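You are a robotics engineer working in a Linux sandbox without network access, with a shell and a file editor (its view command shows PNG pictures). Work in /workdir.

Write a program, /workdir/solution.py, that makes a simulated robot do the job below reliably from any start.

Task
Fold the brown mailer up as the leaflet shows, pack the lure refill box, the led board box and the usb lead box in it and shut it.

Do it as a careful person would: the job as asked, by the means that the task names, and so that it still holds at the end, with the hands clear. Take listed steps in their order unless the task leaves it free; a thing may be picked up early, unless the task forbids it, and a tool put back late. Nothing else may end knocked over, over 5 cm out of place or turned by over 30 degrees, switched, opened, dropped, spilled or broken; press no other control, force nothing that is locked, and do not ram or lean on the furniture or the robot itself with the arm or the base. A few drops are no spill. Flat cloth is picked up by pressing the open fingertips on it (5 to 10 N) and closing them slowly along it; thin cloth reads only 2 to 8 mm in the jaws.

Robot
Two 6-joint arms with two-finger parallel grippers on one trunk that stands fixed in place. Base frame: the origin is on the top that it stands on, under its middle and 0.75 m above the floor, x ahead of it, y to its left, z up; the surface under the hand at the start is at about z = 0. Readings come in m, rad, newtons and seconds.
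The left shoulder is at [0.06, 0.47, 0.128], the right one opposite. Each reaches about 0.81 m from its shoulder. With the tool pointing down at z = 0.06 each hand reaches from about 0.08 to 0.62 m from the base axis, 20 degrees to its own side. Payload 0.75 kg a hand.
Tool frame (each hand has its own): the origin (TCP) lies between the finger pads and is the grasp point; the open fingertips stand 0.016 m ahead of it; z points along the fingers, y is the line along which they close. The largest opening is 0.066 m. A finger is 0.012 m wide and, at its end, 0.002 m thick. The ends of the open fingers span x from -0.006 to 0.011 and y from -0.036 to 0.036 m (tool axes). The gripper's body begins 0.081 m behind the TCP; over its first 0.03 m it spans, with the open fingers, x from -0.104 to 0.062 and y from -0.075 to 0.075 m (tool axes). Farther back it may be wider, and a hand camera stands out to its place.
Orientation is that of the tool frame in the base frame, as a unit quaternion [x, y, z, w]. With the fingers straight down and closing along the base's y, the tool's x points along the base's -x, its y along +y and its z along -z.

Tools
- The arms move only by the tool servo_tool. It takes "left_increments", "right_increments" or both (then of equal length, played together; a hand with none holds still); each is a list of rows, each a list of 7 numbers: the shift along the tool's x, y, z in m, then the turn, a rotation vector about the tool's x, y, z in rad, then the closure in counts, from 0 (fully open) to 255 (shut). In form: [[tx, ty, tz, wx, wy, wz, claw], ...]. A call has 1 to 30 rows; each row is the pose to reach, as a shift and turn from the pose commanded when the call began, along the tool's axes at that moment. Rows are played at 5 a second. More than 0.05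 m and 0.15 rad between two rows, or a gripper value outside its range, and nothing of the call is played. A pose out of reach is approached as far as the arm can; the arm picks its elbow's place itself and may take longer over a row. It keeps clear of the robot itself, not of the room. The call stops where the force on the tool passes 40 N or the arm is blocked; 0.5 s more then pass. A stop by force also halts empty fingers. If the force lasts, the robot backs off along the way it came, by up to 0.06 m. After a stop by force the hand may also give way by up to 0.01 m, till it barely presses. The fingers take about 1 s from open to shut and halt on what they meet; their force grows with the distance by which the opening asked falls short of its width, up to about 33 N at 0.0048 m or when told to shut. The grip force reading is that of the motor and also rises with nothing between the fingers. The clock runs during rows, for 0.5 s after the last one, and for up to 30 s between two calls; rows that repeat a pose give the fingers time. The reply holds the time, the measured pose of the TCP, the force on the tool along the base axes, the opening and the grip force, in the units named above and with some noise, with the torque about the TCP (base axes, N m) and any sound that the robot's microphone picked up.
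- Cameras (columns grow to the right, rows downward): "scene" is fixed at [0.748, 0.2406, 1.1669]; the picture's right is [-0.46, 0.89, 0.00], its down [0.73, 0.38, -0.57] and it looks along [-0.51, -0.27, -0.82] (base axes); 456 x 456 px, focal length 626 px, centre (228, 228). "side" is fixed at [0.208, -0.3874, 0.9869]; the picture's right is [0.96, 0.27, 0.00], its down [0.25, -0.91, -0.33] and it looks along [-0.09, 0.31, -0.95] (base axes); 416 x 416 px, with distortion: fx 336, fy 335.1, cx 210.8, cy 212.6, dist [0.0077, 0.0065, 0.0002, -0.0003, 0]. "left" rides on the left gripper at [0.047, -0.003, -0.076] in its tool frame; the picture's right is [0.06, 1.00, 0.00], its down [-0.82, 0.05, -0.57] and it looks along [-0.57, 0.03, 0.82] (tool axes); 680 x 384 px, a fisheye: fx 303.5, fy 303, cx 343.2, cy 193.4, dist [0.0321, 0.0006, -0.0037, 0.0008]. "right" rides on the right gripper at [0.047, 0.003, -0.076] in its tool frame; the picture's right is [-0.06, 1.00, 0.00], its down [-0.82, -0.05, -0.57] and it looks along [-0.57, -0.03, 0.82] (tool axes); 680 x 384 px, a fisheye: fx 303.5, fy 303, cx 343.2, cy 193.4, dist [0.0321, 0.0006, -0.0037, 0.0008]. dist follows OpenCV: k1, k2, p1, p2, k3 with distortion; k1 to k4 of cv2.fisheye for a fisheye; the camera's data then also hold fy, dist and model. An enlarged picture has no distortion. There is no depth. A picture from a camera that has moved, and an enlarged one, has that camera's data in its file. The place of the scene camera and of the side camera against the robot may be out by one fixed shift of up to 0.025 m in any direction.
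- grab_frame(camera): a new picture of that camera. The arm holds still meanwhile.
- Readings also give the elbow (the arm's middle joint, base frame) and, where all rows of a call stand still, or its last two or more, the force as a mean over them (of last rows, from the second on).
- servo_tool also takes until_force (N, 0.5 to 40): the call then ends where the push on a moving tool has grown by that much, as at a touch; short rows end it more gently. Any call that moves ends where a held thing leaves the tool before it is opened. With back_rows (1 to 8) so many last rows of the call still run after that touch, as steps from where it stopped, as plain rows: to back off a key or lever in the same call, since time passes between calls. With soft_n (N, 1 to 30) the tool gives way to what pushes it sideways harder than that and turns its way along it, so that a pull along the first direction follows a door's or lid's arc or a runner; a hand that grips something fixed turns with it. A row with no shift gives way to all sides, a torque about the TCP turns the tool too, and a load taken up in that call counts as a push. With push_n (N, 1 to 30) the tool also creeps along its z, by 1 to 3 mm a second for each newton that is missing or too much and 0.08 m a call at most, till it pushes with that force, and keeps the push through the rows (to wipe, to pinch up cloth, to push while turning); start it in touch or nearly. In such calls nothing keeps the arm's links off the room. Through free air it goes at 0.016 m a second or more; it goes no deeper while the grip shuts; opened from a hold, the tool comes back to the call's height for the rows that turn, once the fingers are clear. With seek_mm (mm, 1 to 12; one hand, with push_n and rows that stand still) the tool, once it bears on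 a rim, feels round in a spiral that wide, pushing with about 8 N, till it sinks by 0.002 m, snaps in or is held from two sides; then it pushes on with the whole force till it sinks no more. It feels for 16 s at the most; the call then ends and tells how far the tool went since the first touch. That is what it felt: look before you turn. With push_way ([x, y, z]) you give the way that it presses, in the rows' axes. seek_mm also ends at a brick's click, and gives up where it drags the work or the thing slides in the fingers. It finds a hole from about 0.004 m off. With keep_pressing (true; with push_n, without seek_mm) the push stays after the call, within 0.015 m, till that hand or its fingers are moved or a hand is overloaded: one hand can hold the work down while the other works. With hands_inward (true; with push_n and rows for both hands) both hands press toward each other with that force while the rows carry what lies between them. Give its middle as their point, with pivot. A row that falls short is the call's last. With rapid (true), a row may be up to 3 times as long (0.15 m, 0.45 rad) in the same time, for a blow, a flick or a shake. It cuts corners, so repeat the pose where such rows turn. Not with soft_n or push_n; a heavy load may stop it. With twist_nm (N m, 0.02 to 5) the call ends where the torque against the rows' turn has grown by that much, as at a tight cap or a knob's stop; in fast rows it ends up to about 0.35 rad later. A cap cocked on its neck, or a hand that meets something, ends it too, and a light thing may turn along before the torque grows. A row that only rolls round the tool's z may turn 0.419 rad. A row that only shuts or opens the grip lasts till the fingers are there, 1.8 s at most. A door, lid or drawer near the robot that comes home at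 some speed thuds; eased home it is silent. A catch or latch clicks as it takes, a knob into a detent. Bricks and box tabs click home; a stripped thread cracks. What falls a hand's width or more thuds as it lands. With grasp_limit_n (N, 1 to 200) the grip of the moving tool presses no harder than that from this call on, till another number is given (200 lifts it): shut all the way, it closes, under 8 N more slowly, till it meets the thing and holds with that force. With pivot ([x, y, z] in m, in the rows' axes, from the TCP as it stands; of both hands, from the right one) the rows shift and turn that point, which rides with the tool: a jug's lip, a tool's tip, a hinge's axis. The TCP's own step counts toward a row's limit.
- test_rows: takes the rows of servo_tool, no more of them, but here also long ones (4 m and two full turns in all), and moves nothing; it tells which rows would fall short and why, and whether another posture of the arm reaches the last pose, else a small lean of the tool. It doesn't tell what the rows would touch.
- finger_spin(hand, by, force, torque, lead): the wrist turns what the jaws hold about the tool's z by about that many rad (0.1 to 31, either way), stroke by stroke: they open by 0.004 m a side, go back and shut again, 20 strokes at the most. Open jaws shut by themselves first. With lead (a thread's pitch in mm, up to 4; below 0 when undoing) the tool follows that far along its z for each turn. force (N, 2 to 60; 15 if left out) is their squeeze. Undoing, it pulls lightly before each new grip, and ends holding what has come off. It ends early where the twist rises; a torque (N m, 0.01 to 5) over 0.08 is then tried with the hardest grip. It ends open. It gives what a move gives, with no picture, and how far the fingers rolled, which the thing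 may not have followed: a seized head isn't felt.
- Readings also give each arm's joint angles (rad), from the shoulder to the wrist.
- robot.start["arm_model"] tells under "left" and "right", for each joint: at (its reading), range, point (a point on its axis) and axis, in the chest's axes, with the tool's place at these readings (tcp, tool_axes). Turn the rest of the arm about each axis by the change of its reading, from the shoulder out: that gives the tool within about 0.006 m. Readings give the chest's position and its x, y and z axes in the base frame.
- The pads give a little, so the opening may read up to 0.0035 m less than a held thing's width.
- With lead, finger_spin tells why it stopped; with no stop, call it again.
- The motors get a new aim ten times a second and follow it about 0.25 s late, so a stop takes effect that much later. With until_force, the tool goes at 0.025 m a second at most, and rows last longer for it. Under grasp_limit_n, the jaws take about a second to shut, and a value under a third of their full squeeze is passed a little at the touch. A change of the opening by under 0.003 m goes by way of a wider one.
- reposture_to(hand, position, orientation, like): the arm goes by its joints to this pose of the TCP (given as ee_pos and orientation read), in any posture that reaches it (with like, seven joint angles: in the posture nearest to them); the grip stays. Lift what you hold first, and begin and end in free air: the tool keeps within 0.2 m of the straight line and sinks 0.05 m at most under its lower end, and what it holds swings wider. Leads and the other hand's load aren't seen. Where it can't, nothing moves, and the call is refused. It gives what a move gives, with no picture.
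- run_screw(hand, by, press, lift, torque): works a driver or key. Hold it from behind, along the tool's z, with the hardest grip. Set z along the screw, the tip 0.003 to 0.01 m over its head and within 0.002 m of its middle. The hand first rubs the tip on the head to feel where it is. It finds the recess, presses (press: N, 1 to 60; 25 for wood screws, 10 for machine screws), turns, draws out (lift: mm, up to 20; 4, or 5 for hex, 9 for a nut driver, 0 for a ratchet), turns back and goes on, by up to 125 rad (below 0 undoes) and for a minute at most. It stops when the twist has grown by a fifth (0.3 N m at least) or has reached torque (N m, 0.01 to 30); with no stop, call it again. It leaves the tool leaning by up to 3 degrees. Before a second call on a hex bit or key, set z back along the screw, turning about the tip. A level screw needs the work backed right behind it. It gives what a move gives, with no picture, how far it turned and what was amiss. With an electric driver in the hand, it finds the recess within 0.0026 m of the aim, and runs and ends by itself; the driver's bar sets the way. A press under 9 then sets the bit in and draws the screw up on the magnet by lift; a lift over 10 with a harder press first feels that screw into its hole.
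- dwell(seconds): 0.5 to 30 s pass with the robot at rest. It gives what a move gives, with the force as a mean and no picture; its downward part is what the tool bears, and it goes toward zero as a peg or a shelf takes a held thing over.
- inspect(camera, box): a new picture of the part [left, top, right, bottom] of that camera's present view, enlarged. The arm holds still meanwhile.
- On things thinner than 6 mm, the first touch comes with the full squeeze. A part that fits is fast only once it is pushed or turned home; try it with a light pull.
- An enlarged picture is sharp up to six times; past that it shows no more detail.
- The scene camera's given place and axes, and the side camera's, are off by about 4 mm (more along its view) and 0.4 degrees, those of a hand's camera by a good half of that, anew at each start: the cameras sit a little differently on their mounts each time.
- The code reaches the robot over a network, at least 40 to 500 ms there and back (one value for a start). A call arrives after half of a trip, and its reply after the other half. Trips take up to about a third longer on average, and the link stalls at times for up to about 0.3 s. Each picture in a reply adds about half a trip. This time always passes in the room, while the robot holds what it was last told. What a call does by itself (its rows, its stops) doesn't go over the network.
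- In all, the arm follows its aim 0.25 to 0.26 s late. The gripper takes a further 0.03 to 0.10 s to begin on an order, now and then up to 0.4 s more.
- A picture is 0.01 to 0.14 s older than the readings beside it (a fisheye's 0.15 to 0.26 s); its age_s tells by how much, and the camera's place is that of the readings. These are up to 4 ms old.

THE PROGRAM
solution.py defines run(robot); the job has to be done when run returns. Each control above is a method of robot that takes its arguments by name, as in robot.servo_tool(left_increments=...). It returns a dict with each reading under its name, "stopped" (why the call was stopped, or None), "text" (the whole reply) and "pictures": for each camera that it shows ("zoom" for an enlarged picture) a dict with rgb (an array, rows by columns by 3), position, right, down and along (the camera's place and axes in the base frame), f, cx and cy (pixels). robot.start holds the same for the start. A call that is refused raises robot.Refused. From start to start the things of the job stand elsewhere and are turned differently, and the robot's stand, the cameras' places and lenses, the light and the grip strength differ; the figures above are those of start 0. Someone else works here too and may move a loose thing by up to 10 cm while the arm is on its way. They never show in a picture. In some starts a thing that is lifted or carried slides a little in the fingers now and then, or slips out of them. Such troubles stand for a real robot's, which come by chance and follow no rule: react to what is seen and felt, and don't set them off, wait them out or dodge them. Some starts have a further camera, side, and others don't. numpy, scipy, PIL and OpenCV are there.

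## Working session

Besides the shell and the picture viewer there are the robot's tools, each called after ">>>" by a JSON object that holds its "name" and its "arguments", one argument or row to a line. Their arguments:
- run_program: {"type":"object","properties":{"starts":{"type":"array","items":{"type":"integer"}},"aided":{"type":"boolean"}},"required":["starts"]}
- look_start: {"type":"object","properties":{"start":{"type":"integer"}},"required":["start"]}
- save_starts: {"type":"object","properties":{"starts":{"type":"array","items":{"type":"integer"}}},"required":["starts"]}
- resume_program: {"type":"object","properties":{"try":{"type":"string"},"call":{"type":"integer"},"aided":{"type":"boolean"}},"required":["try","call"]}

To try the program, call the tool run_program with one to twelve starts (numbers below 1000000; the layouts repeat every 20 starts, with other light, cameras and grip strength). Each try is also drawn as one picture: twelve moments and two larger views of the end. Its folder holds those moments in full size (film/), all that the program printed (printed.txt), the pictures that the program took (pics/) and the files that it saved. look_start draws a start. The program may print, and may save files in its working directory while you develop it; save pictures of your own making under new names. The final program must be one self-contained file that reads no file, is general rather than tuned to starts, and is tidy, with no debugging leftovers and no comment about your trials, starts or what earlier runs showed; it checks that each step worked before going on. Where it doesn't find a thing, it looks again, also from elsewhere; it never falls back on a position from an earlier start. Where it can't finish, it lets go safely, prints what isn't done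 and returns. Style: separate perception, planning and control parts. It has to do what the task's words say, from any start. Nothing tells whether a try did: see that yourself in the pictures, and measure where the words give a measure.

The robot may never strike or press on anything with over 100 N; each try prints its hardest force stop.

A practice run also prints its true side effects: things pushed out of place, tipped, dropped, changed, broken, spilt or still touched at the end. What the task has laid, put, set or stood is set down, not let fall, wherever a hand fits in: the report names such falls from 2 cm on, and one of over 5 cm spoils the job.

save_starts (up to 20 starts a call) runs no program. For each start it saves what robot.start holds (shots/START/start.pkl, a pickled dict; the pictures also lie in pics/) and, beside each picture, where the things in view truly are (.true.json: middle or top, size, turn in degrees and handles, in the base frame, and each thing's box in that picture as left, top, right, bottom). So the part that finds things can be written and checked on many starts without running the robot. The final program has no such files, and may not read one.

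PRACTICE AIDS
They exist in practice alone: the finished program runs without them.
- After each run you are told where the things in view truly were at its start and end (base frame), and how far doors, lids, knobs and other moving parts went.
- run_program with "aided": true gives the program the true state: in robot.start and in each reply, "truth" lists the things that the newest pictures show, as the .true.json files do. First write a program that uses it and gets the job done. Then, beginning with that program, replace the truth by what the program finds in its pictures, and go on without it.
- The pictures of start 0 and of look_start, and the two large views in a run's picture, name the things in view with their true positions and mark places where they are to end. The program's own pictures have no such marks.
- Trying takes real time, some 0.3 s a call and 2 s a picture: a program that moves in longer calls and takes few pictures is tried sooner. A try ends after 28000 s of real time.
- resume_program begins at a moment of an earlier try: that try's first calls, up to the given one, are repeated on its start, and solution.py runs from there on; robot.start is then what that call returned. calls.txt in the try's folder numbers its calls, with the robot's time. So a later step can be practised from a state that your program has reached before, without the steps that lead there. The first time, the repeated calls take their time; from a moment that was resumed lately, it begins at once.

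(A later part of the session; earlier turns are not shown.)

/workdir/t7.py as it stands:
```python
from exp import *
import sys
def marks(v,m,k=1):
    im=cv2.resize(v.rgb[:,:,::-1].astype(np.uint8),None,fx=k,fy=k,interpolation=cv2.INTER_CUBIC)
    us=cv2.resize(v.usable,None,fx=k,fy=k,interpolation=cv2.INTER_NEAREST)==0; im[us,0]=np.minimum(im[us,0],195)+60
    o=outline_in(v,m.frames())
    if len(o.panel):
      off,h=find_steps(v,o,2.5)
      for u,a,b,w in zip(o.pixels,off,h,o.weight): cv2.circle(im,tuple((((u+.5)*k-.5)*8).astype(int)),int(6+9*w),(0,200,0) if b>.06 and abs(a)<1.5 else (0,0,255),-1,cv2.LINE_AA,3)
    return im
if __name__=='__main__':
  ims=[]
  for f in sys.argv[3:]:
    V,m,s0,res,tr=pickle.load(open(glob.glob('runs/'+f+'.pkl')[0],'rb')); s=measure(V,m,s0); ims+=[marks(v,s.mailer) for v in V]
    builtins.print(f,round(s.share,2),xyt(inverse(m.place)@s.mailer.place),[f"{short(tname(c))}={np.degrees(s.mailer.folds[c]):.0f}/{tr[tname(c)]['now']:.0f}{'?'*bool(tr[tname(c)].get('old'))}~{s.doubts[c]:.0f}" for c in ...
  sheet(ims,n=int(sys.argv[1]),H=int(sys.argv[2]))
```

```bash
cd /workdir; grep -v TEXT runs/031_start8/out.txt | cut -c1-230 | head -230
```

```text
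  find the mailer's blank 2 1.77 [ 195.8  -20.6 -109. ] 1s
  find the board 4 1.34 [ 209.3 -328.5   88.5] 2s
  find the leaflet 4 1.93 [641.4 -41.  -96.3] 1s
  [46] glance sh0.98 mv [ 0.2 -0.2  0. ]
  calibrated True [ 204.4  -22.8 -109. ] [7, 7, 1, 1]
  find the board 4 2.12 [ 221.6 -330.    88.3] 1s
  find the leaflet 4 1.96 [649.8 -39.7 -95.1] 1s
== cal call 46 t=127 cpu=24 |  | [206, -16, 2] -109 t0
 plan ('lift', 'front') 0.11 R:alo=62,asi=0,fli=1 1s
  [48] glance sh0.99 mv [-1.8  0.2  0.1]
[52] fold r tip [-57.5 -77.2  18.7] err [ 5.7 -1.  -8.2] F [13. -7. 23.] op 43.8
    snap 53 |  | [210, -19, 2] -107 t0
  [56] glance sh0.95 mv [0.3 5.8 1.3] FW~1
==  call 56 t=149 cpu=26 |  | [212, -19, 2] -107 t0
 plan ('lift', 'front') 0.14 R:alo=62,asi=0,fli=1 0s
  [58] glance sh0.99 mv [0.2 0.3 0.1]
[62] fold r tip [-61.1 -75.9  20.6] err [ 2.3  0.3 -6.4] F [10. -7. 23.] op 49.0
    snap 63 | FW=4 | [216, -19, 4] -107 t3
  [66] glance sh0.97 mv [-1.6  4.   0.7] FW~1
== FW=9 call 66 t=167 cpu=27 | FW=10 | [217, -20, 2] -107 t0
 plan ('lift', 'front') 0.18 R:alo=62,asi=0,fli=1 0s
  [68] glance sh1.00 mv [-0.5  1.  -0.3]
[72] fold r tip [-59.6 -77.   24.1] err [ 3.8 -2.2 -1.1] F [15. -8. 26.] op 57.7
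    snap 73 | FW=58 | [219, -21, 2] -106 t0
  [76] glance sh0.98 mv [1.2 2.4 1.2] FW~1
== FW=26 call 76 t=184 cpu=28 | FW=27 | [220, -21, 2] -106 t0
 plan ('lift', 'front') 0.27 R:alo=62,asi=0,fli=1 0s
  [78] glance sh1.00 mv [-0.4  1.7  0.1]
[82] fold r tip [-60.5 -66.6  18.6] err [ 3.1  5.  -4.8] F [11. -4. 19.] op 39.8
    snap 83 | FW=96 | [220, -21, 2] -105 t0
  [86] glance sh0.86 mv [ 1.1 -0.1  0.2] FW~1
== FW=49 call 86 t=202 cpu=29 | FW=50 | [220, -21, 2] -106 t0
 plan ('lift', 'front') 0.66 L:alo=30,asi=16,fli=1 0s
  [89] glance sh0.79 mv [ 2.9 -0.6  0. ]
[93] fold l tip [-34.5 -53.9   3.7] err [-2.6  2.4 -0.9] F [ -7. -11.  22.] op 1.9
    snap 94 | FW=127 | [223, -21, 2] -104 t0
  [97] glance sh0.93 mv [0.1 3.7 1.8] FW~1
== FW=69 call 97 t=228 cpu=30 | FW=68 | [223, -23, 2] -104 t0
 plan ('overfold', 'front') 0.0 R:alo=-45,asi=0,fli=1 0s
  [100] glance sh0.80 mv [-1.   0.  -0.2]
[103] fold r tip [ 45.6 -32.3   8.5] err [ 2.2 -2.2 -0.1] F [  4. -10.  25.] op 22.2
    snap 104 | FW=140 LFE=-8 RFE=-8 | [224, -22, 2] -104 t0
[106] back+open+leave STOPPED r tip [ 45.1 -36.8  12.5] err [0. 0. 0.] F [-0. -1.  3.] op 31.8
  [108] glance sh0.86 mv [-0.8  4.5  1.2] BAD FW=65/107 LFE=0/-5 RFE=0/-5 FW~1
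== FW=65 call 108 t=259 cpu=31 | FW=107 LFE=-5 RFE=-5 | [232, -24, 2] -102 t0
 plan ('overfold', 'front') 0.0 R:alo=-45,asi=0,fli=1 0s
  [110] NO sh0.50 mv [-1.2  7.7  0.5] BAD FW=64/85 LFE=0/-5 RFE=0/-5 FW~90
  [113] glance sh0.83 mv [-0.8  7.   0.6] BAD FW=65/85 LFE=14/-5 RFE=0/-5
[116] fold r tip [ 45.1 -30.5   7.2] err [ 1.6  2.  -0.3] F [ 11. -10.  26.] op 18.4
    snap 117 | FW=142 LFE=-16 RFE=-16 | [240, -25, 2] -102 t0
  [121] glance sh0.72 mv [-0.4 -2.3  0.1] BAD FW=95/85 LFE=0/-5 RFE=0/-5 RBE=31/1 FW~1
== FW=95 RBE=31 call 121 t=290 cpu=34 | FW=85 LFE=-5 RFE=-5 | [243, -25, 2] -102 t0
 plan ('lift', 'tuck') 0.11 R:alo=35,asi=0,fli=-1 0s
  [123] glance sh0.93 mv [ 1.7 11.4  0.1] BAD RBE=31/1
[127] fold STOPPED r tip [ 39.8 245.9  16.2] err [0. 0. 0.] F [ 4. -3. -0.] op 45.7
    snap 128 | FW=85? LFE=-5? RFE=-5? TF=9 | [240, -25, 2] -103 t0
  [131] glance sh0.89 mv [-0.5 -2.8 -1. ] TF~2
== FW=83 TF=9 call 131 t=308 cpu=35 | FW=85? LFE=-5? RFE=-5? TF=9 | [239, -25, 2] -103 t0
 plan ('lift', 'tuck') 0.12 R:alo=35,asi=0,fli=-1 0s
  [133] glance sh0.92 mv [ 0.7 -0.8  0.1]
[137] fold r tip [ 37.9 242.5  22. ] err [ 4.5 -3.5 -1.5] F [ 5. -3. 26.] op 53.1
    snap 138 | FW=85? LFE=-5? RFE=-5? TF=58 | [236, -25, 2] -104 t0
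  [141] glance sh0.90 mv [ 0.8 -2.5 -1.2] TF~2
== FW=83 TF=27 call 141 t=326 cpu=36 | FW=85? LFE=-5? RFE=-5? TF=28 | [236, -25, 2] -104 t0
 plan ('lift', 'tuck') 0.02 R:alo=35,asi=0,fli=-1 0s
  [143] glance sh0.87 mv [ 0.3 -1.4 -0.1]
[147] fold r tip [ 34.8 238.   22.9] err [ 1.5 -4.7  1.6] F [ 6. -5. 25.] op 38.5
    snap 148 | FW=85? LFE=-5? RFE=-5? TF=85 | [234, -25, 2] -104 t0
  [151] glance sh0.89 mv [ 0.  -1.8 -0.5] TF~2
== FW=83 TF=42 call 151 t=344 cpu=37 | FW=85? LFE=-5? RFE=-5? TF=43 | [234, -25, 2] -105 t0
 slide L:alo=40,asi=0,fli=1 [ 232.8  -32.5 -104.7] -> [ 232.8   87.5 -144.7] 7
  [154] NO sh0.67 mv [-0.5 -0.9 -0. ] BAD LFE=0/-5 RFE=0/-5 FW~90
  [157] glance sh0.88 mv [-0.7 -0.9  0. ] BAD LFE=0/-5 RFE=0/-5
  [163] glance sh0.89 mv [ 0.9 -0.2  0.5] BAD LFE=0/-5 RFE=0/-5 FW~1
 plan ('lift', ('inner', -1)) 0.4 L:alo=0,asi=16,fli=1 6s
  [165] glance sh0.87 mv [-0.3 -1.3 -0. ] BAD LFE=0/-5 RFE=0/-5
[169] fold l tip [-183.2    3.4   24.4] err [-2.7  1.7 -1.3] F [-7. -7. 29.] op 57.6
    snap 170 | FW=82 LFE=-5 LIW=48 RFE=-5 TF=43 | [234, 91, 2] -144 t0
  [173] glance sh0.92 mv [1.1 3.  0.4] BAD LFE=0/-5 RFE=0/-5 LIW~2
== FW=81 TF=43 LIW=20 call 173 t=391 cpu=44 | FW=82 LFE=-5 LIW=21 RFE=-5 TF=43 | [234, 91, 2] -144 t0
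 slide L:alo=40,asi=0,fli=1 [ 232.3   85.3 -143.9] -> [ 232.3  205.3 -123.9] 7
  [175] NO sh0.59 mv [1.1 1.  0. ] BAD LFE=0/-5 RFE=0/-5
  [178] glance sh0.89 mv [ 1.1 -0.4  0. ] BAD LFE=0/-5 RFE=0/-5
  [184] glance sh0.89 mv [-1.8  0.6 -0.1] BAD LFE=0/-5 RFE=0/-5 FW~1
 plan ('lift', ('inner', 1)) 0.4 L:alo=0,asi=-16,fli=-1 3s
  [186] glance sh0.87 mv [ 1.4  0.1 -0.1] BAD LFE=0/-5 RFE=0/-5
[190] fold l tip [181.7   1.5  25.8] err [ 0.9 -0.5 -0.2] F [ 7. -3. 28.] op 57.4
    snap 191 | FW=80 LFE=-5 LIW=21? RFE=-5 RIW=49 TF=43 | [239, 210, 2] -125 t0
  [194] glance sh0.94 mv [ 0.2  4.3 -1.5] BAD LFE=0/-5 RFE=0/-5 RIW~2
== FW=78 TF=42 LIW=21 RIW=22 call 194 t=430 cpu=47 | FW=80 LFE=-5 LIW=21? RFE=-5 RIW=22 TF=43? | [239, 210, 2] -125 t0
 plan ('overfold', 'front') 0.0 L:alo=-45,asi=0,fli=-1 0s
  [196] glance sh0.87 mv [-2.4  0.3 -0.1] BAD LFE=0/-5
[199] fold STOPPED l tip [ 47.4 -25.8  12.9] err [0. 0. 0.] F [ -6. -15.  37.] op 36.6
    snap 200 | FW=112 LFE=-6 LIW=21? RFE=-6 RIW=22 TF=43? | [253, 198, 2] -124 t0
  [203] NO sh0.15 mv [  3.1 -14.1   0.1] BAD FW=99/85 LFE=0/-6 RFE=0/-6 FW~90 TF~90 LBE~90 LLW~90 LOW~90 LIW~90 RIW~90
  [207] seen sh0.95 mv [ 1.5 35.9  2.2] FW~0
== FW=85 TF=42 LFE=-6 LIW=21 RFE=-6 RIW=21 call 207 t=453 cpu=50 | FW=85 LFE=-6 LIW=20 RFE=-6 RIW=22? TF=43? | [269, 188, 2] -123 t0
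 slide L:alo=40,asi=0,fli=-1 [ 266.4  182.4 -123.4] -> [206.4 142.4 -43.4] 9
  [209] glance sh0.74 mv [-0.7  0.9 -0.1]
  [215] glance sh0.86 mv [-0.8 -0.7 -0. ] FW~1
 plan ('lift', 'back') 0.37 L:alo=-40,asi=0,fli=1 R:x=145,y=0,azi=330,lea=24,rol=45 3s
  [220] glance sh0.81 mv [1.6 0.1 0. ]
[226] fold l tip [-35.8 -10.8 204.2] err [1.8 2.9 7.3] F [1. 3. 6.] op 1.9
    snap 227 | BW=96 FW=84 LFE=-6? LIW=20? L=10 RFE=-6 RIW=22 RWT=2 TF=11 | [201, 138, 2] -42 t0
  [233] glance sh0.90 mv [  2.7 -12.7   1.6] BW~1
== FW=85 BW=45 TF=30 LFE=-5 LIW=20 RFE=-5 RIW=23 call 233 t=522 cpu=55 | BW=44 FW=84 LFE=-6? LIW=20? RFE=-6 RIW=22 TF=29 | [201, 138, 2] -42 t0
 plan ('overfold', 'back') 1.12 L:azi=105,lea=72,rol=225,fol=0,alo=-58 R:x=158,y=0,azi=330,lea=36,rol=135 1s
  [237] glance sh0.82 mv [-0.7  0.6  0.1]
[241] fold l tip [-53.5 -10.4  57.2] err [3.  1.4 3.3] F [-1.  5. 10.] op 0.0
    snap 242 | BW=141 FW=84? LBE=-8 LFE=-6? LIW=20? L=9 RBE=-8 RFE=-6 RIW=22 TF=29 | [198, 135, 2] -41 t0
  [248] glance sh0.86 mv [ 1.1 -6.9  0.8] BW~0
== FW=83 BW=84 TF=29 LFE=-5 LIW=21 RFE=-6 RIW=22 call 248 t=564 cpu=57 | BW=83 FW=84? LFE=-6? LIW=20? RFE=-6 RIW=22 TF=29 | [197, 132, 2] -41 t0
 plan ('fold', ('back ear', 1)) 1.89 R:azi=345,lea=36,rol=225,fol=0.25,alo=-95.5 L:x=-120,y=-25,azi=0,lea=0,rol=270 0s
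  no travel ['left', 'right'] ((25,),)
  no travel ['left', 'right'] ()
  [256] seen sh0.92 mv [-1.3  1.   0. ]
 plan ('fold', ('back ear', 1)) 1.96 R:azi=345,lea=36,rol=225,fol=0.25,alo=-95.5 L:x=-120,y=-25,azi=0,lea=0,rol=270 0s
  [260] glance sh0.93 mv [ 1.2 -1.8  0.1]
[264] fold r tip [95.9 33.1 49. ] err [27.  12.2  4.2] F [14. -6.  2.] op 0.2
    snap 265 | BW=79 FW=84 LFE=-6 LIW=20 LOW=2 LWT=2 RBE=105 RFE=-6 RIW=22 RLW=58 ROW=-2 TF=29? | [198, 136, 5] -39 t2
  [270] glance sh0.81 mv [-3.5  4.4  1.2] BAD RBE=67/55 RLW=0/30 RBE~4
== FW=84 BW=80 TF=29 LFE=-5 LIW=21 RFE=-5 RBE=67 RIW=23 call 270 t=614 cpu=64 | BW=79? FW=84? LFE=-6 LIW=20 RBE=55 RFE=-6 RIW=22 RLW=30 TF=29? | [198, 137, 2] -39 t0
 plan ('fold', ('front ear', 1)) 0.41 R:azi=345,lea=26,rol=0,fol=0,alo=80.5 L:x=-120,y=-25,azi=0,lea=0,rol=225 0s
  [275] glance sh0.78 mv [ 0.8 -0.4 -0.3]
[279] fold r tip [ 76.  -25.6  23.2] err [ 3.9 -0.4 -4.8] F [-0.  8. -0.] op 0.2
    snap 280 | BW=79? FW=81 LFE=-7 LIW=20 RBE=55 RFE=130 RIW=22 RLW=30? TF=29? | [198, 137, 2] -39 t0
  [285] glance sh0.86 mv [-0.   0.6  0. ] BAD RLW=20/30 RFE~1
== FW=81 BW=79 TF=29 LFE=-5 LIW=22 RFE=67 RBE=57 RLW=20 RIW=23 call 285 t=645 cpu=66 | BW=79? FW=81? LFE=-7 LIW=20 RBE=55 RFE=69 RIW=22 RLW=30 TF=29? | [197, 138, 2] -40 t0
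 plan ('fold', ('back ear', 1)) 0.31 R:azi=330,lea=50,rol=90,fol=0,alo=-95.5 L:x=-60,y=-25,azi=0,lea=0,rol=315 0s
  [289] glance sh0.85 mv [-0.5  0.4  0.1] BAD RLW=20/30
[293] fold r tip [66.8 32.7 46.5] err [1.8 2.5 0.1] F [ 2. -6.  1.] op 0.2
    snap 294 | BW=73 FW=80 LFE=-7 LIW=20? RBE=125 RFE=69 RIW=22 RLW=30 TF=29? | [197, 138, 2] -40 t0
  [299] glance sh0.73 mv [-0.1  0.7  0. ] BAD BW=79/72 RLW=9/30 RBE~2
== FW=80 BW=79 TF=25 LFE=-6 LIW=21 RFE=64 RBE=63 RLW=9 RIW=23 call 299 t=674 cpu=69 | BW=72 FW=80 LFE=-7 LIW=20? RBE=66 RFE=64 RIW=22 RLW=30 TF=29? | [197, 139, 2] -40 t0
 slide L:alo=40,asi=0,fli=-1 [196.5 131.5 -39.7] -> [ 236.5   91.5 -119.7] 9
  [302] glance sh0.80 mv [ 0.2 -0.6 -0.3]
  [308] glance sh0.80 mv [1.  0.2 0.3] FW~1
 plan ('fold', ('back ear', -1)) 0.57 L:azi=165,lea=58,rol=225,fol=0.25,alo=95.5 R:x=60,y=-25,azi=0,lea=0,rol=270 4s
  [312] glance sh0.86 mv [-1.   0.2  0.1]
[316] fold l tip [-69.6  30.9  46.6] err [-1.  -1.2 -4.6] F [-2.  4. -2.] op 0.0
    snap 317 | BW=80 FW=80 LBE=125 LFE=-7 LIW=20 RBE=66 RFE=64 RIW=22? RLW=30? TF=29? | [239, 97, 2] -119 t0
  [322] glance sh0.90 mv [2.3 0.  0.1] LBE~1
== FW=80 BW=74 TF=31 LFE=-6 LBE=65 LIW=22 RFE=65 RBE=65 RLW=9 RIW=23 call 322 t=728 cpu=75 | BW=74 FW=80 LBE=66 LFE=-7? LIW=20 RBE=66 RFE=64 RIW=22? RLW=30? TF=29? | [238, 95, 2] -119 t0
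 plan ('fold', ('front ear', -1)) 0.55 L:azi=150,lea=12,rol=45,fol=0,alo=-80.5 R:x=60,y=-25,azi=0,lea=0,rol=315 0s
  [326] glance sh0.83 mv [-0.7 -0.2  0. ] BAD RLW=9/30
[330] fold l tip [-71.  -27.6  30.4] err [-0.1  0.9 -0.2] F [-1. -1.  2.] op 0.0
    snap 331 | BW=74 FW=83 LBE=66 LFE=136 LIW=20 RBE=66 RFE=64 RIW=22 RLW=30? TF=29? | [238, 95, 2] -119 t0
  [336] NO sh0.85 mv [ 1.9  2.3 -0.1] LFE~68
  [341] seen sh0.93 mv [2.2 2.7 0.1] BAD LFE=0/73 LFE~2
== FW=77 BW=74 TF=31 LBE=65 LIW=22 RFE=64 RBE=66 RLW=30 RIW=23 call 341 t=769 cpu=79 | BW=74? FW=77 LBE=66 LFE=73 LIW=20 RBE=66? RFE=64? RIW=22 RLW=30 TF=29 | [238, 92, 2] -119 t0
 plan ('fold', ('front ear', -1)) 0.56 L:azi=180,lea=26,rol=180,fol=0,alo=-80.5 R:x=60,y=-25,azi=0,lea=0,rol=270 1s
  [345] NO sh0.69 mv [ 0.6 -1.2 -0. ] BAD LFE=0/73
  [349] glance sh0.84 mv [ 0.9 -1.2 -0.2] BAD LFE=54/73 LFE~90
[353] fold l tip [-62.7 -34.5  27.9] err [-0.9  0.5 -4. ] F [ 0.  4. -1.] op 0.0
    snap 354 | BW=74 FW=75 LBE=66 LFE=141 LIW=20 RBE=66 RFE=64 RIW=22 RLW=30? TF=29? | [238, 92, 2] -119 t0
  [359] glance sh0.90 mv [1.3 1.  0.3] LFE~3
== FW=75 BW=74 TF=31 LFE=79 LBE=65 LIW=21 RFE=64 RBE=67 RLW=30 RIW=22 call 359 t=803 cpu=83 | BW=74 FW=74 LBE=66 LFE=78 LIW=20 RBE=66 RFE=64 RIW=22? RLW=30? TF=29? | [238, 91, 2] -119 t0
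 plan ('roll', ('inner', -1)) 0.49 L:alo=-12,asi=-10,fli=1 R:x=56,y=-8,azi=0,lea=0,rol=315 0s
  [363] glance sh0.85 mv [-1.2 -0.9 -0.4]
[367] fold l tip [-73.2  -4.9  58.5] err [0.  5.2 4.5] F [-2. -3.  3.] op 48.9
    snap 368 | BW=70 FW=74 LBE=93 LFE=94 LIW=80 LOW=91 LWT=14 RBE=66 RFE=63 RIW=22 RLW=30 TF=29? | [238, 90, 2] -119 t0
[371] finish l tip [-76.3  -6.1  41.3] err [13.   3.6 18.3] F [ 6. -5. 26.] op 31.5
    snap 372 | BW=70 FW=74 LBE=89 LFE=90 LIW=115 LOW=90 LWT=24 RBE=66 RFE=63 RIW=22? RLW=30? TF=29 | [237, 90, 2] -119 t0
[373] back+open+leave STOPPED l tip [-88.6  -9.4  79.7] err [0. 0. 0.] F [ 0.  0. -0.] op 29.8
  [376] glance sh0.90 mv [15.4 -1.2  2. ] BAD LFE=90/81 LBE=90/80 LWT=37/12 LIW=61/82 LFE~19 LBE~31 LIW~7
== FW=74 BW=70 TF=31 LFE=90 LBE=90 LOW=64 LWT=37 LIW=61 RFE=65 RBE=67 RLW=30 RIW=23 call 376 t=843 cpu=86 | BW=70 FW=74 LBE=80 LFE=81 LIW=82 LOW=66 LWT=12 RBE=66 RFE=63 RIW=22? RLW=30? TF=29 | [229, 80, 2] -117 t0
 plan ('roll', ('inner', -1)) 0.24 L:alo=-24,asi=0,fli=1 R:x=48,y=-22,azi=0,lea=0,rol=315 0s
  [380] NO sh0.30 mv [-0.8 -2.   0.9] BAD FW=79/74 LFE=90/78 LBE=90/71 LOW=58/49 LWT=37/10 FW~90 LFE~90 LOW~90 RIW~90
  [384] glance sh0.83 mv [ 7.1 -7.5  5.9] BAD LFE=84/78 LBE=89/71 LWT=34/10 LIW=51/64
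 plan ('roll', ('inner', -1)) 0.26 L:alo=-24,asi=0,fli=1 R:x=56,y=8,azi=0,lea=0,rol=270 0s
  [388] glance sh0.82 mv [-0.3 -0.6  0.3] BAD LWT=34/10 LIW=32/64
[392] fold STOPPED l tip [-62.3 -16.6  85.8] err [0. 0. 0.] F [0. 0. 1.] op 38.2
    snap 393 | BW=68 FW=74 LBE=78 LFE=81 LIW=96 LOW=65 LWT=13 RBE=66 RFE=63 RIW=22? RLW=30? TF=29? | [219, 76, 2] -111 t0
  [398] glance sh0.86 mv [ 0.3  0.7 -0.3] BAD LWT=34/10 LIW=42/64 LIW~7
== FW=74 BW=68 TF=31 LFE=78 LBE=90 LOW=48 LWT=34 LIW=42 RFE=66 RBE=69 RLW=31 RIW=22 call 398 t=878 cpu=92 | BW=68 FW=74 LBE=78? LFE=78 LIW=64 LOW=50 LWT=10 RBE=66 RFE=63 RIW=22? RLW=30 TF=29? | [219, 77, 2] -111 t0
 plan ('roll', ('inner', -1)) 0.26 L:alo=-24,asi=0,fli=1 R:x=56,y=8,azi=0,lea=0,rol=270 0s
  [402] glance sh0.86 mv [-0.5 -0.4  0.1] BAD LWT=32/10 LIW=41/64
[406] fold STOPPED l tip [-64.5 -17.   88.9] err [0. 0. 0.] F [ 1.  1. -0.] op 45.4
    snap 407 | BW=67 FW=75 LBE=76 LFE=79 LIW=96 LOW=61 LWT=14 RBE=66 RFE=63 RIW=22? RLW=30? TF=29? | [219, 77, 2] -111 t0
  [412] glance sh0.85 mv [-0.3  0.6 -0.2] BAD LWT=33/10 LIW=43/64 LIW~7
== FW=74 BW=67 TF=31 LFE=79 LBE=91 LOW=48 LWT=33 LIW=43 RFE=66 RBE=69 RLW=31 RIW=22 call 412 t=900 cpu=94 | BW=67 FW=75 LBE=76? LFE=78 LIW=64 LOW=50 LWT=10 RBE=66 RFE=63 RIW=22? RLW=30 TF=29? | [220, 78, 2] -112 t0
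 plan ('roll', ('inner', -1)) 0.12 L:alo=-12,asi=0,fli=1 R:x=56,y=-8,azi=0,lea=0,rol=270 0s
  [416] glance sh0.81 mv [-0.3 -0.8  0. ] BAD LBE=91/69 LWT=33/10 LIW=43/64
[420] fold STOPPED l tip [-66.1  -5.5  84.7] err [0. 0. 0.] F [0. 1. 2.] op 38.7
    snap 421 | BW=66 FW=75 LBE=89 LFE=81 LIW=97 LOW=66 LWT=13 RBE=66 RFE=63 RIW=22? RLW=30? TF=29? | [220, 78, 2] -112 t0
  [426] glance sh0.87 mv [ 0.8  0.8 -0.2] BAD LBE=88/69 LWT=33/10 LIW=44/64 RBE=70/66 LIW~7
== FW=74 BW=66 TF=30 LFE=79 LBE=88 LOW=48 LWT=33 LIW=44 RFE=66 RBE=70 RLW=31 RIW=22 call 426 t=921 cpu=96 | BW=66 FW=75 LBE=69 LFE=78 LIW=64 LOW=51 LWT=10 RBE=66 RFE=63 RIW=22? RLW=30? TF=29? | [220, 77, 2] -112 t0
 plan ('roll', ('inner', -1)) 0.12 L:alo=-12,asi=0,fli=1 R:x=56,y=8,azi=0,lea=0,rol=315 0s
  [430] glance sh0.75 mv [-0.4 -0.1  0.2] BAD LWT=32/10 LIW=44/64 RBE=71/66
[434] fold STOPPED l tip [-66.4  -5.8  87. ] err [0. 0. 0.] F [-1.  1. -0.] op 43.8
    snap 435 | BW=65 FW=75 LBE=76 LFE=80 LIW=96 LOW=63 LWT=14 RBE=66 RFE=63 RIW=22? RLW=30? TF=29? | [220, 77, 2] -112 t0
  [440] glance sh0.84 mv [-2.5 -1.1 -0.5] BAD LBE=90/68 LWT=33/10 LIW=44/64 RBE=73/66 LIW~6
== FW=74 BW=65 TF=30 LFE=79 LBE=90 LOW=48 LWT=33 LIW=44 RFE=65 RBE=73 RLW=30 RIW=22 call 440 t=943 cpu=98 | BW=66 FW=75 LBE=68 LFE=78 LIW=64 LOW=51? LWT=10 RBE=66 RFE=63 RIW=22? RLW=30 TF=29? | [219, 80, 2] -112 t0
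 plan ('roll', ('inner', -1)) 0.12 L:alo=-12,asi=0,fli=1 R:x=56,y=-8,azi=0,lea=0,rol=270 0s
  [444] glance sh0.78 mv [ 0.6 -0.7  0. ] BAD LBE=90/68 LWT=33/10 LIW=43/64 RBE=73/66
[448] fold STOPPED l tip [-67.4  -5.2  85.8] err [0. 0. 0.] F [1. 1. 0.] op 39.2
    snap 449 | BW=64 FW=75 LBE=77 LFE=81 LIW=95 LOW=65 LWT=14 RBE=66 RFE=63 RIW=22? RLW=30? TF=29? | [220, 80, 2] -112 t0
  [454] glance sh0.88 mv [ 0.   1.1 -0.2] BAD LBE=89/68 LWT=32/10 LIW=44/64 RBE=71/66 LIW~7
== FW=74 BW=64 TF=30 LFE=78 LBE=89 LOW=49 LWT=32 LIW=44 RFE=66 RBE=71 RLW=30 RIW=21 call 454 t=966 cpu=100 | BW=65 FW=75 LBE=68 LFE=78 LIW=64 LOW=51 LWT=10 RBE=66 RFE=63 RIW=22? RLW=30? TF=29? | [220, 80, 2] -112 t0
 plan ('roll', ('inner', -1)) 0.12 L:alo=-12,asi=0,fli=1 R:x=56,y=-8,azi=0,lea=0,rol=315 0s
  [458] glance sh0.74 mv [-0.5 -0.3  0.3] BAD LBE=89/68 LWT=32/10 LIW=44/64
[462] fold STOPPED l tip [-67.1  -3.2  86.1] err [0. 0. 0.] F [-0. -1.  1.] op 39.6
    snap 463 | BW=64 FW=75 LBE=76 LFE=80 LIW=96 LOW=64 LWT=14 RBE=66 RFE=63 RIW=22? RLW=30? TF=29? | [220, 80, 2] -112 t0
  [468] glance sh0.84 mv [-2.1 -1.5 -0.9] BAD LFE=95/78 LBE=90/67 LWT=35/10 LIW=42/64 RBE=73/66 LIW~7
== FW=75 BW=64 TF=30 LFE=95 LBE=90 LOW=48 LWT=35 LIW=42 RFE=65 RBE=73 RLW=31 RIW=22 call 468 t=988 cpu=102 | BW=64 FW=75 LBE=67 LFE=78 LIW=64 LOW=51? LWT=10 RBE=66 RFE=63 RIW=22? RLW=30 TF=29? | [219, 83, 2] -113 t0
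 plan ('roll', ('inner', -1)) 0.12 L:alo=-12,asi=0,fli=1 R:x=56,y=8,azi=0,lea=0,rol=270 0s
  [472] glance sh0.78 mv [-0.7 -0.2  0.2] BAD LFE=93/78 LBE=89/67 LWT=35/10 LIW=42/64
[476] fold STOPPED l tip [-66.3  -4.   86.1] err [0. 0. 0.] F [-0. -0.  1.] op 39.3
    snap 477 | BW=63 FW=75 LBE=75 LFE=80 LIW=95 LOW=64 LWT=14 RBE=66 RFE=63 RIW=22? RLW=30? TF=29? | [219, 82, 2] -113 t0
  [482] glance sh0.86 mv [ 1.   0.4 -0.2] BAD LFE=92/78 LBE=91/67 LWT=31/10 LIW=47/64 RBE=70/66 LIW~7
== FW=74 BW=63 TF=31 LFE=92 LBE=91 LOW=49 LWT=31 LIW=47 RFE=67 RBE=70 RLW=31 RIW=22 call 482 t=1010 cpu=104 | BW=63 FW=75 LBE=67 LFE=78 LIW=64 LOW=51 LWT=10 RBE=66 RFE=63 RIW=22? RLW=30 TF=29? | [219, 83, 2] -113 t0
 plan ('roll', ('inner', -1)) 0.0 L:alo=0,asi=0,fli=1 R:x=56,y=-8,azi=0,lea=0,rol=315 0s
  [486] glance sh0.77 mv [-0.8 -0.3  0. ] BAD LFE=92/78 LBE=91/67 LWT=31/10 LIW=47/64
[490] fold STOPPED l tip [-64.2   5.7  85.7] err [0. 0. 0.] F [ 0.  0. -0.] op 40.1
    snap 491 | BW=62 FW=75 LBE=77 LFE=82 LIW=96 LOW=67 LWT=13 RBE=66 RFE=63 RIW=22? RLW=30? TF=29? | [220, 83, 2] -113 t0
  [496] glance sh0.84 mv [-0.2  1.5 -0.4] BAD LFE=89/78 LBE=90/67 LWT=33/10 LIW=45/64 RBE=70/66 LIW~6
== FW=75 BW=62 TF=30 LFE=89 LBE=90 LOW=49 LWT=33 LIW=45 RFE=65 RBE=70 RLW=31 RIW=23 call 496 t=1033 cpu=106 | BW=62 FW=75 LBE=67 LFE=78 LIW=64 LOW=51 LWT=10 RBE=66 RFE=63 RIW=22? RLW=30? TF=29? | [220, 83, 2] -113 t0
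Traceback (most recent call last):
  File "/workdir/exp.py", line 59, in run
    try: f(robot)
         ~^^^^^^^
  File "solution.py", line 5, in run
    b=begin(robot,cls=Dev); b.snaps=True; b.survey(); mark(b,'cal'); b.work_off(wall_moves)
                                                                     ~~~~~~~~~~^^^^^^^^^^^^
  File "/workdir/src/h_job.py", line 117, in work_off
    raise Trouble(f"it does not work to {' '.join(map(str, moves[0].name))}")
dev.Trouble: it does not work to roll ('inner', -1)
```

```bash
cd /workdir; cut -c1-230 runs/031_start4/out.txt | head -90
```

```text
  find the mailer's blank 2 2.0 [ 280.7 -157.4  112.4] 1s
  find the board 4 1.84 [302.6 270.1  39.6] 2s
  find the leaflet 4 1.39 [-189.1   41.    93.4] 2s
  [46] glance sh0.99 mv [-0.3  0.2  0. ]
  calibrated True [ 270.  -150.5  112.4] [7, 7, 1, 1]
  find the board 4 2.3 [300.6 265.9  41.2] 1s
  find the leaflet 4 1.98 [-192.2   50.    93.1] 1s
== cal call 46 t=120 cpu=26 |  | [269, -150, 2] 112 t0
 plan ('lift', 'front') 0.35 R:alo=-62,asi=0,fli=-1 1s
  [48] glance sh0.98 mv [ 0.3 -0.8 -0.2]
[52] fold r tip [ 56.9 -67.7  19.3] err [-6.9  8.6 -7.7] F [-2. -6. 21.] op 43.7
    snap 53 |  | [260, -158, 2] 111 t0
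  [56] glance sh0.99 mv [-3.4 12.  -0.7] FW~1
==  call 56 t=141 cpu=27 |  | [258, -159, 2] 111 t0
 plan ('lift', 'front') 0.34 R:alo=-62,asi=0,fli=-1 0s
  [58] glance sh1.00 mv [ 0.3  0.9 -0.2]
[62] fold r tip [ 57.2 -67.8  19.6] err [-6.5  8.5 -7.4] F [-2. -6. 21.] op 44.5
    snap 63 |  | [249, -165, 2] 110 t0
  [66] glance sh0.98 mv [-1.2  8.6 -1. ] FW~1
==  call 66 t=158 cpu=28 |  | [249, -163, 2] 110 t0
 plan ('lift', 'front') 0.31 R:alo=-62,asi=0,fli=-1 0s
  [68] glance sh1.00 mv [ 0.2  1.2 -0.2]
[72] fold r tip [ 57.3 -67.7  19.7] err [-6.5  8.2 -6.8] F [-0. -5. 21.] op 44.7
    snap 73 |  | [241, -170, 2] 109 t0
  [76] glance sh0.99 mv [-2.8  8.8 -0.5] FW~1
==  call 76 t=175 cpu=29 |  | [241, -169, 2] 109 t0
 plan ('lift', 'front') 0.3 R:alo=-62,asi=0,fli=-1 0s
  [78] glance sh1.00 mv [ 0.5  0.9 -0.2]
[82] fold r tip [ 57.8 -67.8  20.3] err [-5.9  9.  -7.4] F [-1. -5. 23.] op 46.2
    snap 83 |  | [233, -175, 2] 108 t0
  [86] glance sh0.98 mv [-3.4  8.4 -0.9] FW~1
==  call 86 t=192 cpu=30 |  | [233, -175, 2] 108 t0
 plan ('lift', 'front') 0.28 R:alo=-62,asi=0,fli=-1 0s
  [88] glance sh1.00 mv [ 0.6  1.3 -0.3]
[92] fold r tip [ 56.8 -69.   19.3] err [-6.9  7.3 -7.7] F [-2. -3. 24.] op 44.2
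    snap 93 |  | [224, -183, 2] 107 t0
  [96] glance sh0.99 mv [-5.3 10.6 -1.1] FW~1
==  call 96 t=209 cpu=31 |  | [223, -183, 2] 107 t0
 plan ('lift', 'front') 0.26 R:alo=-62,asi=0,fli=-1 0s
  [98] glance sh1.00 mv [-0.6  0.7 -0.2]
[102] fold r tip [ 56.7 -69.7  19.5] err [-7.   6.6 -7.5] F [-0. -6. 21.] op 44.3
    snap 103 |  | [215, -189, 2] 106 t0
  [106] glance sh0.98 mv [-2.6  9.4 -1.1] FW~1
==  call 106 t=226 cpu=32 |  | [215, -189, 2] 106 t0
 plan ('lift', 'front') 0.23 R:alo=-62,asi=0,fli=-1 0s
  [108] glance sh1.00 mv [ 0.3  1.  -0.2]
[112] fold r tip [ 57.5 -69.3  19.7] err [-6.1  6.6 -6.8] F [-1. -5. 23.] op 45.0
    snap 113 |  | [206, -194, 2] 104 t0
  [116] glance sh0.98 mv [-2.1 11.3 -1.1] FW~1
==  call 116 t=243 cpu=33 |  | [203, -194, 2] 104 t0
 plan ('lift', 'front') 0.2 R:alo=-62,asi=0,fli=-1 0s
  [118] glance sh1.00 mv [-0.5  0.7 -0.1]
[122] fold r tip [ 57.1 -70.6  19.7] err [-6.6  6.2 -7.9] F [-2. -7. 23.] op 45.5
    snap 123 |  | [197, -200, 2] 103 t0
  [126] glance sh0.99 mv [-2.9  7.8 -1.3] FW~1
==  call 126 t=260 cpu=34 |  | [196, -199, 2] 103 t0
 plan ('lift', 'front') 0.18 R:alo=-62,asi=0,fli=-1 0s
  [128] glance sh1.00 mv [ 0.5  0.8 -0.2]
[132] fold r tip [ 56.6 -69.8  19.4] err [-7.   6.5 -7.6] F [-1. -6. 24.] op 44.0
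    snap 133 |  | [187, -205, 2] 102 t0
  [136] glance sh0.97 mv [-3.9  9.7 -1.2] FW~1
==  call 136 t=278 cpu=35 |  | [187, -205, 2] 102 t0
Traceback (most recent call last):
  File "/workdir/exp.py", line 59, in run
    try: f(robot)
         ~^^^^^^^
  File "solution.py", line 5, in run
    b=begin(robot,cls=Dev); b.snaps=True; b.survey(); mark(b,'cal'); b.work_off(wall_moves)
                                                                     ~~~~~~~~~~^^^^^^^^^^^^
  File "/workdir/src/h_job.py", line 117, in work_off
    raise Trouble(f"it does not work to {' '.join(map(str, moves[0].name))}")
dev.Trouble: it does not work to lift front
```

```bash
cd /workdir
timeout 200 python3 t7.py 4 380 '031_start8/o336' '031_start8/o341'
```

```text
031_start8/o336 0.85 [ 1.9  2.3 -0. ] ['LFE=76/73~68', 'RLW=9/30?~5']
031_start8/o341 0.93 [2.  2.4 0.1] ['LFE=0/73~2', 'LBE=65/66~10']
```

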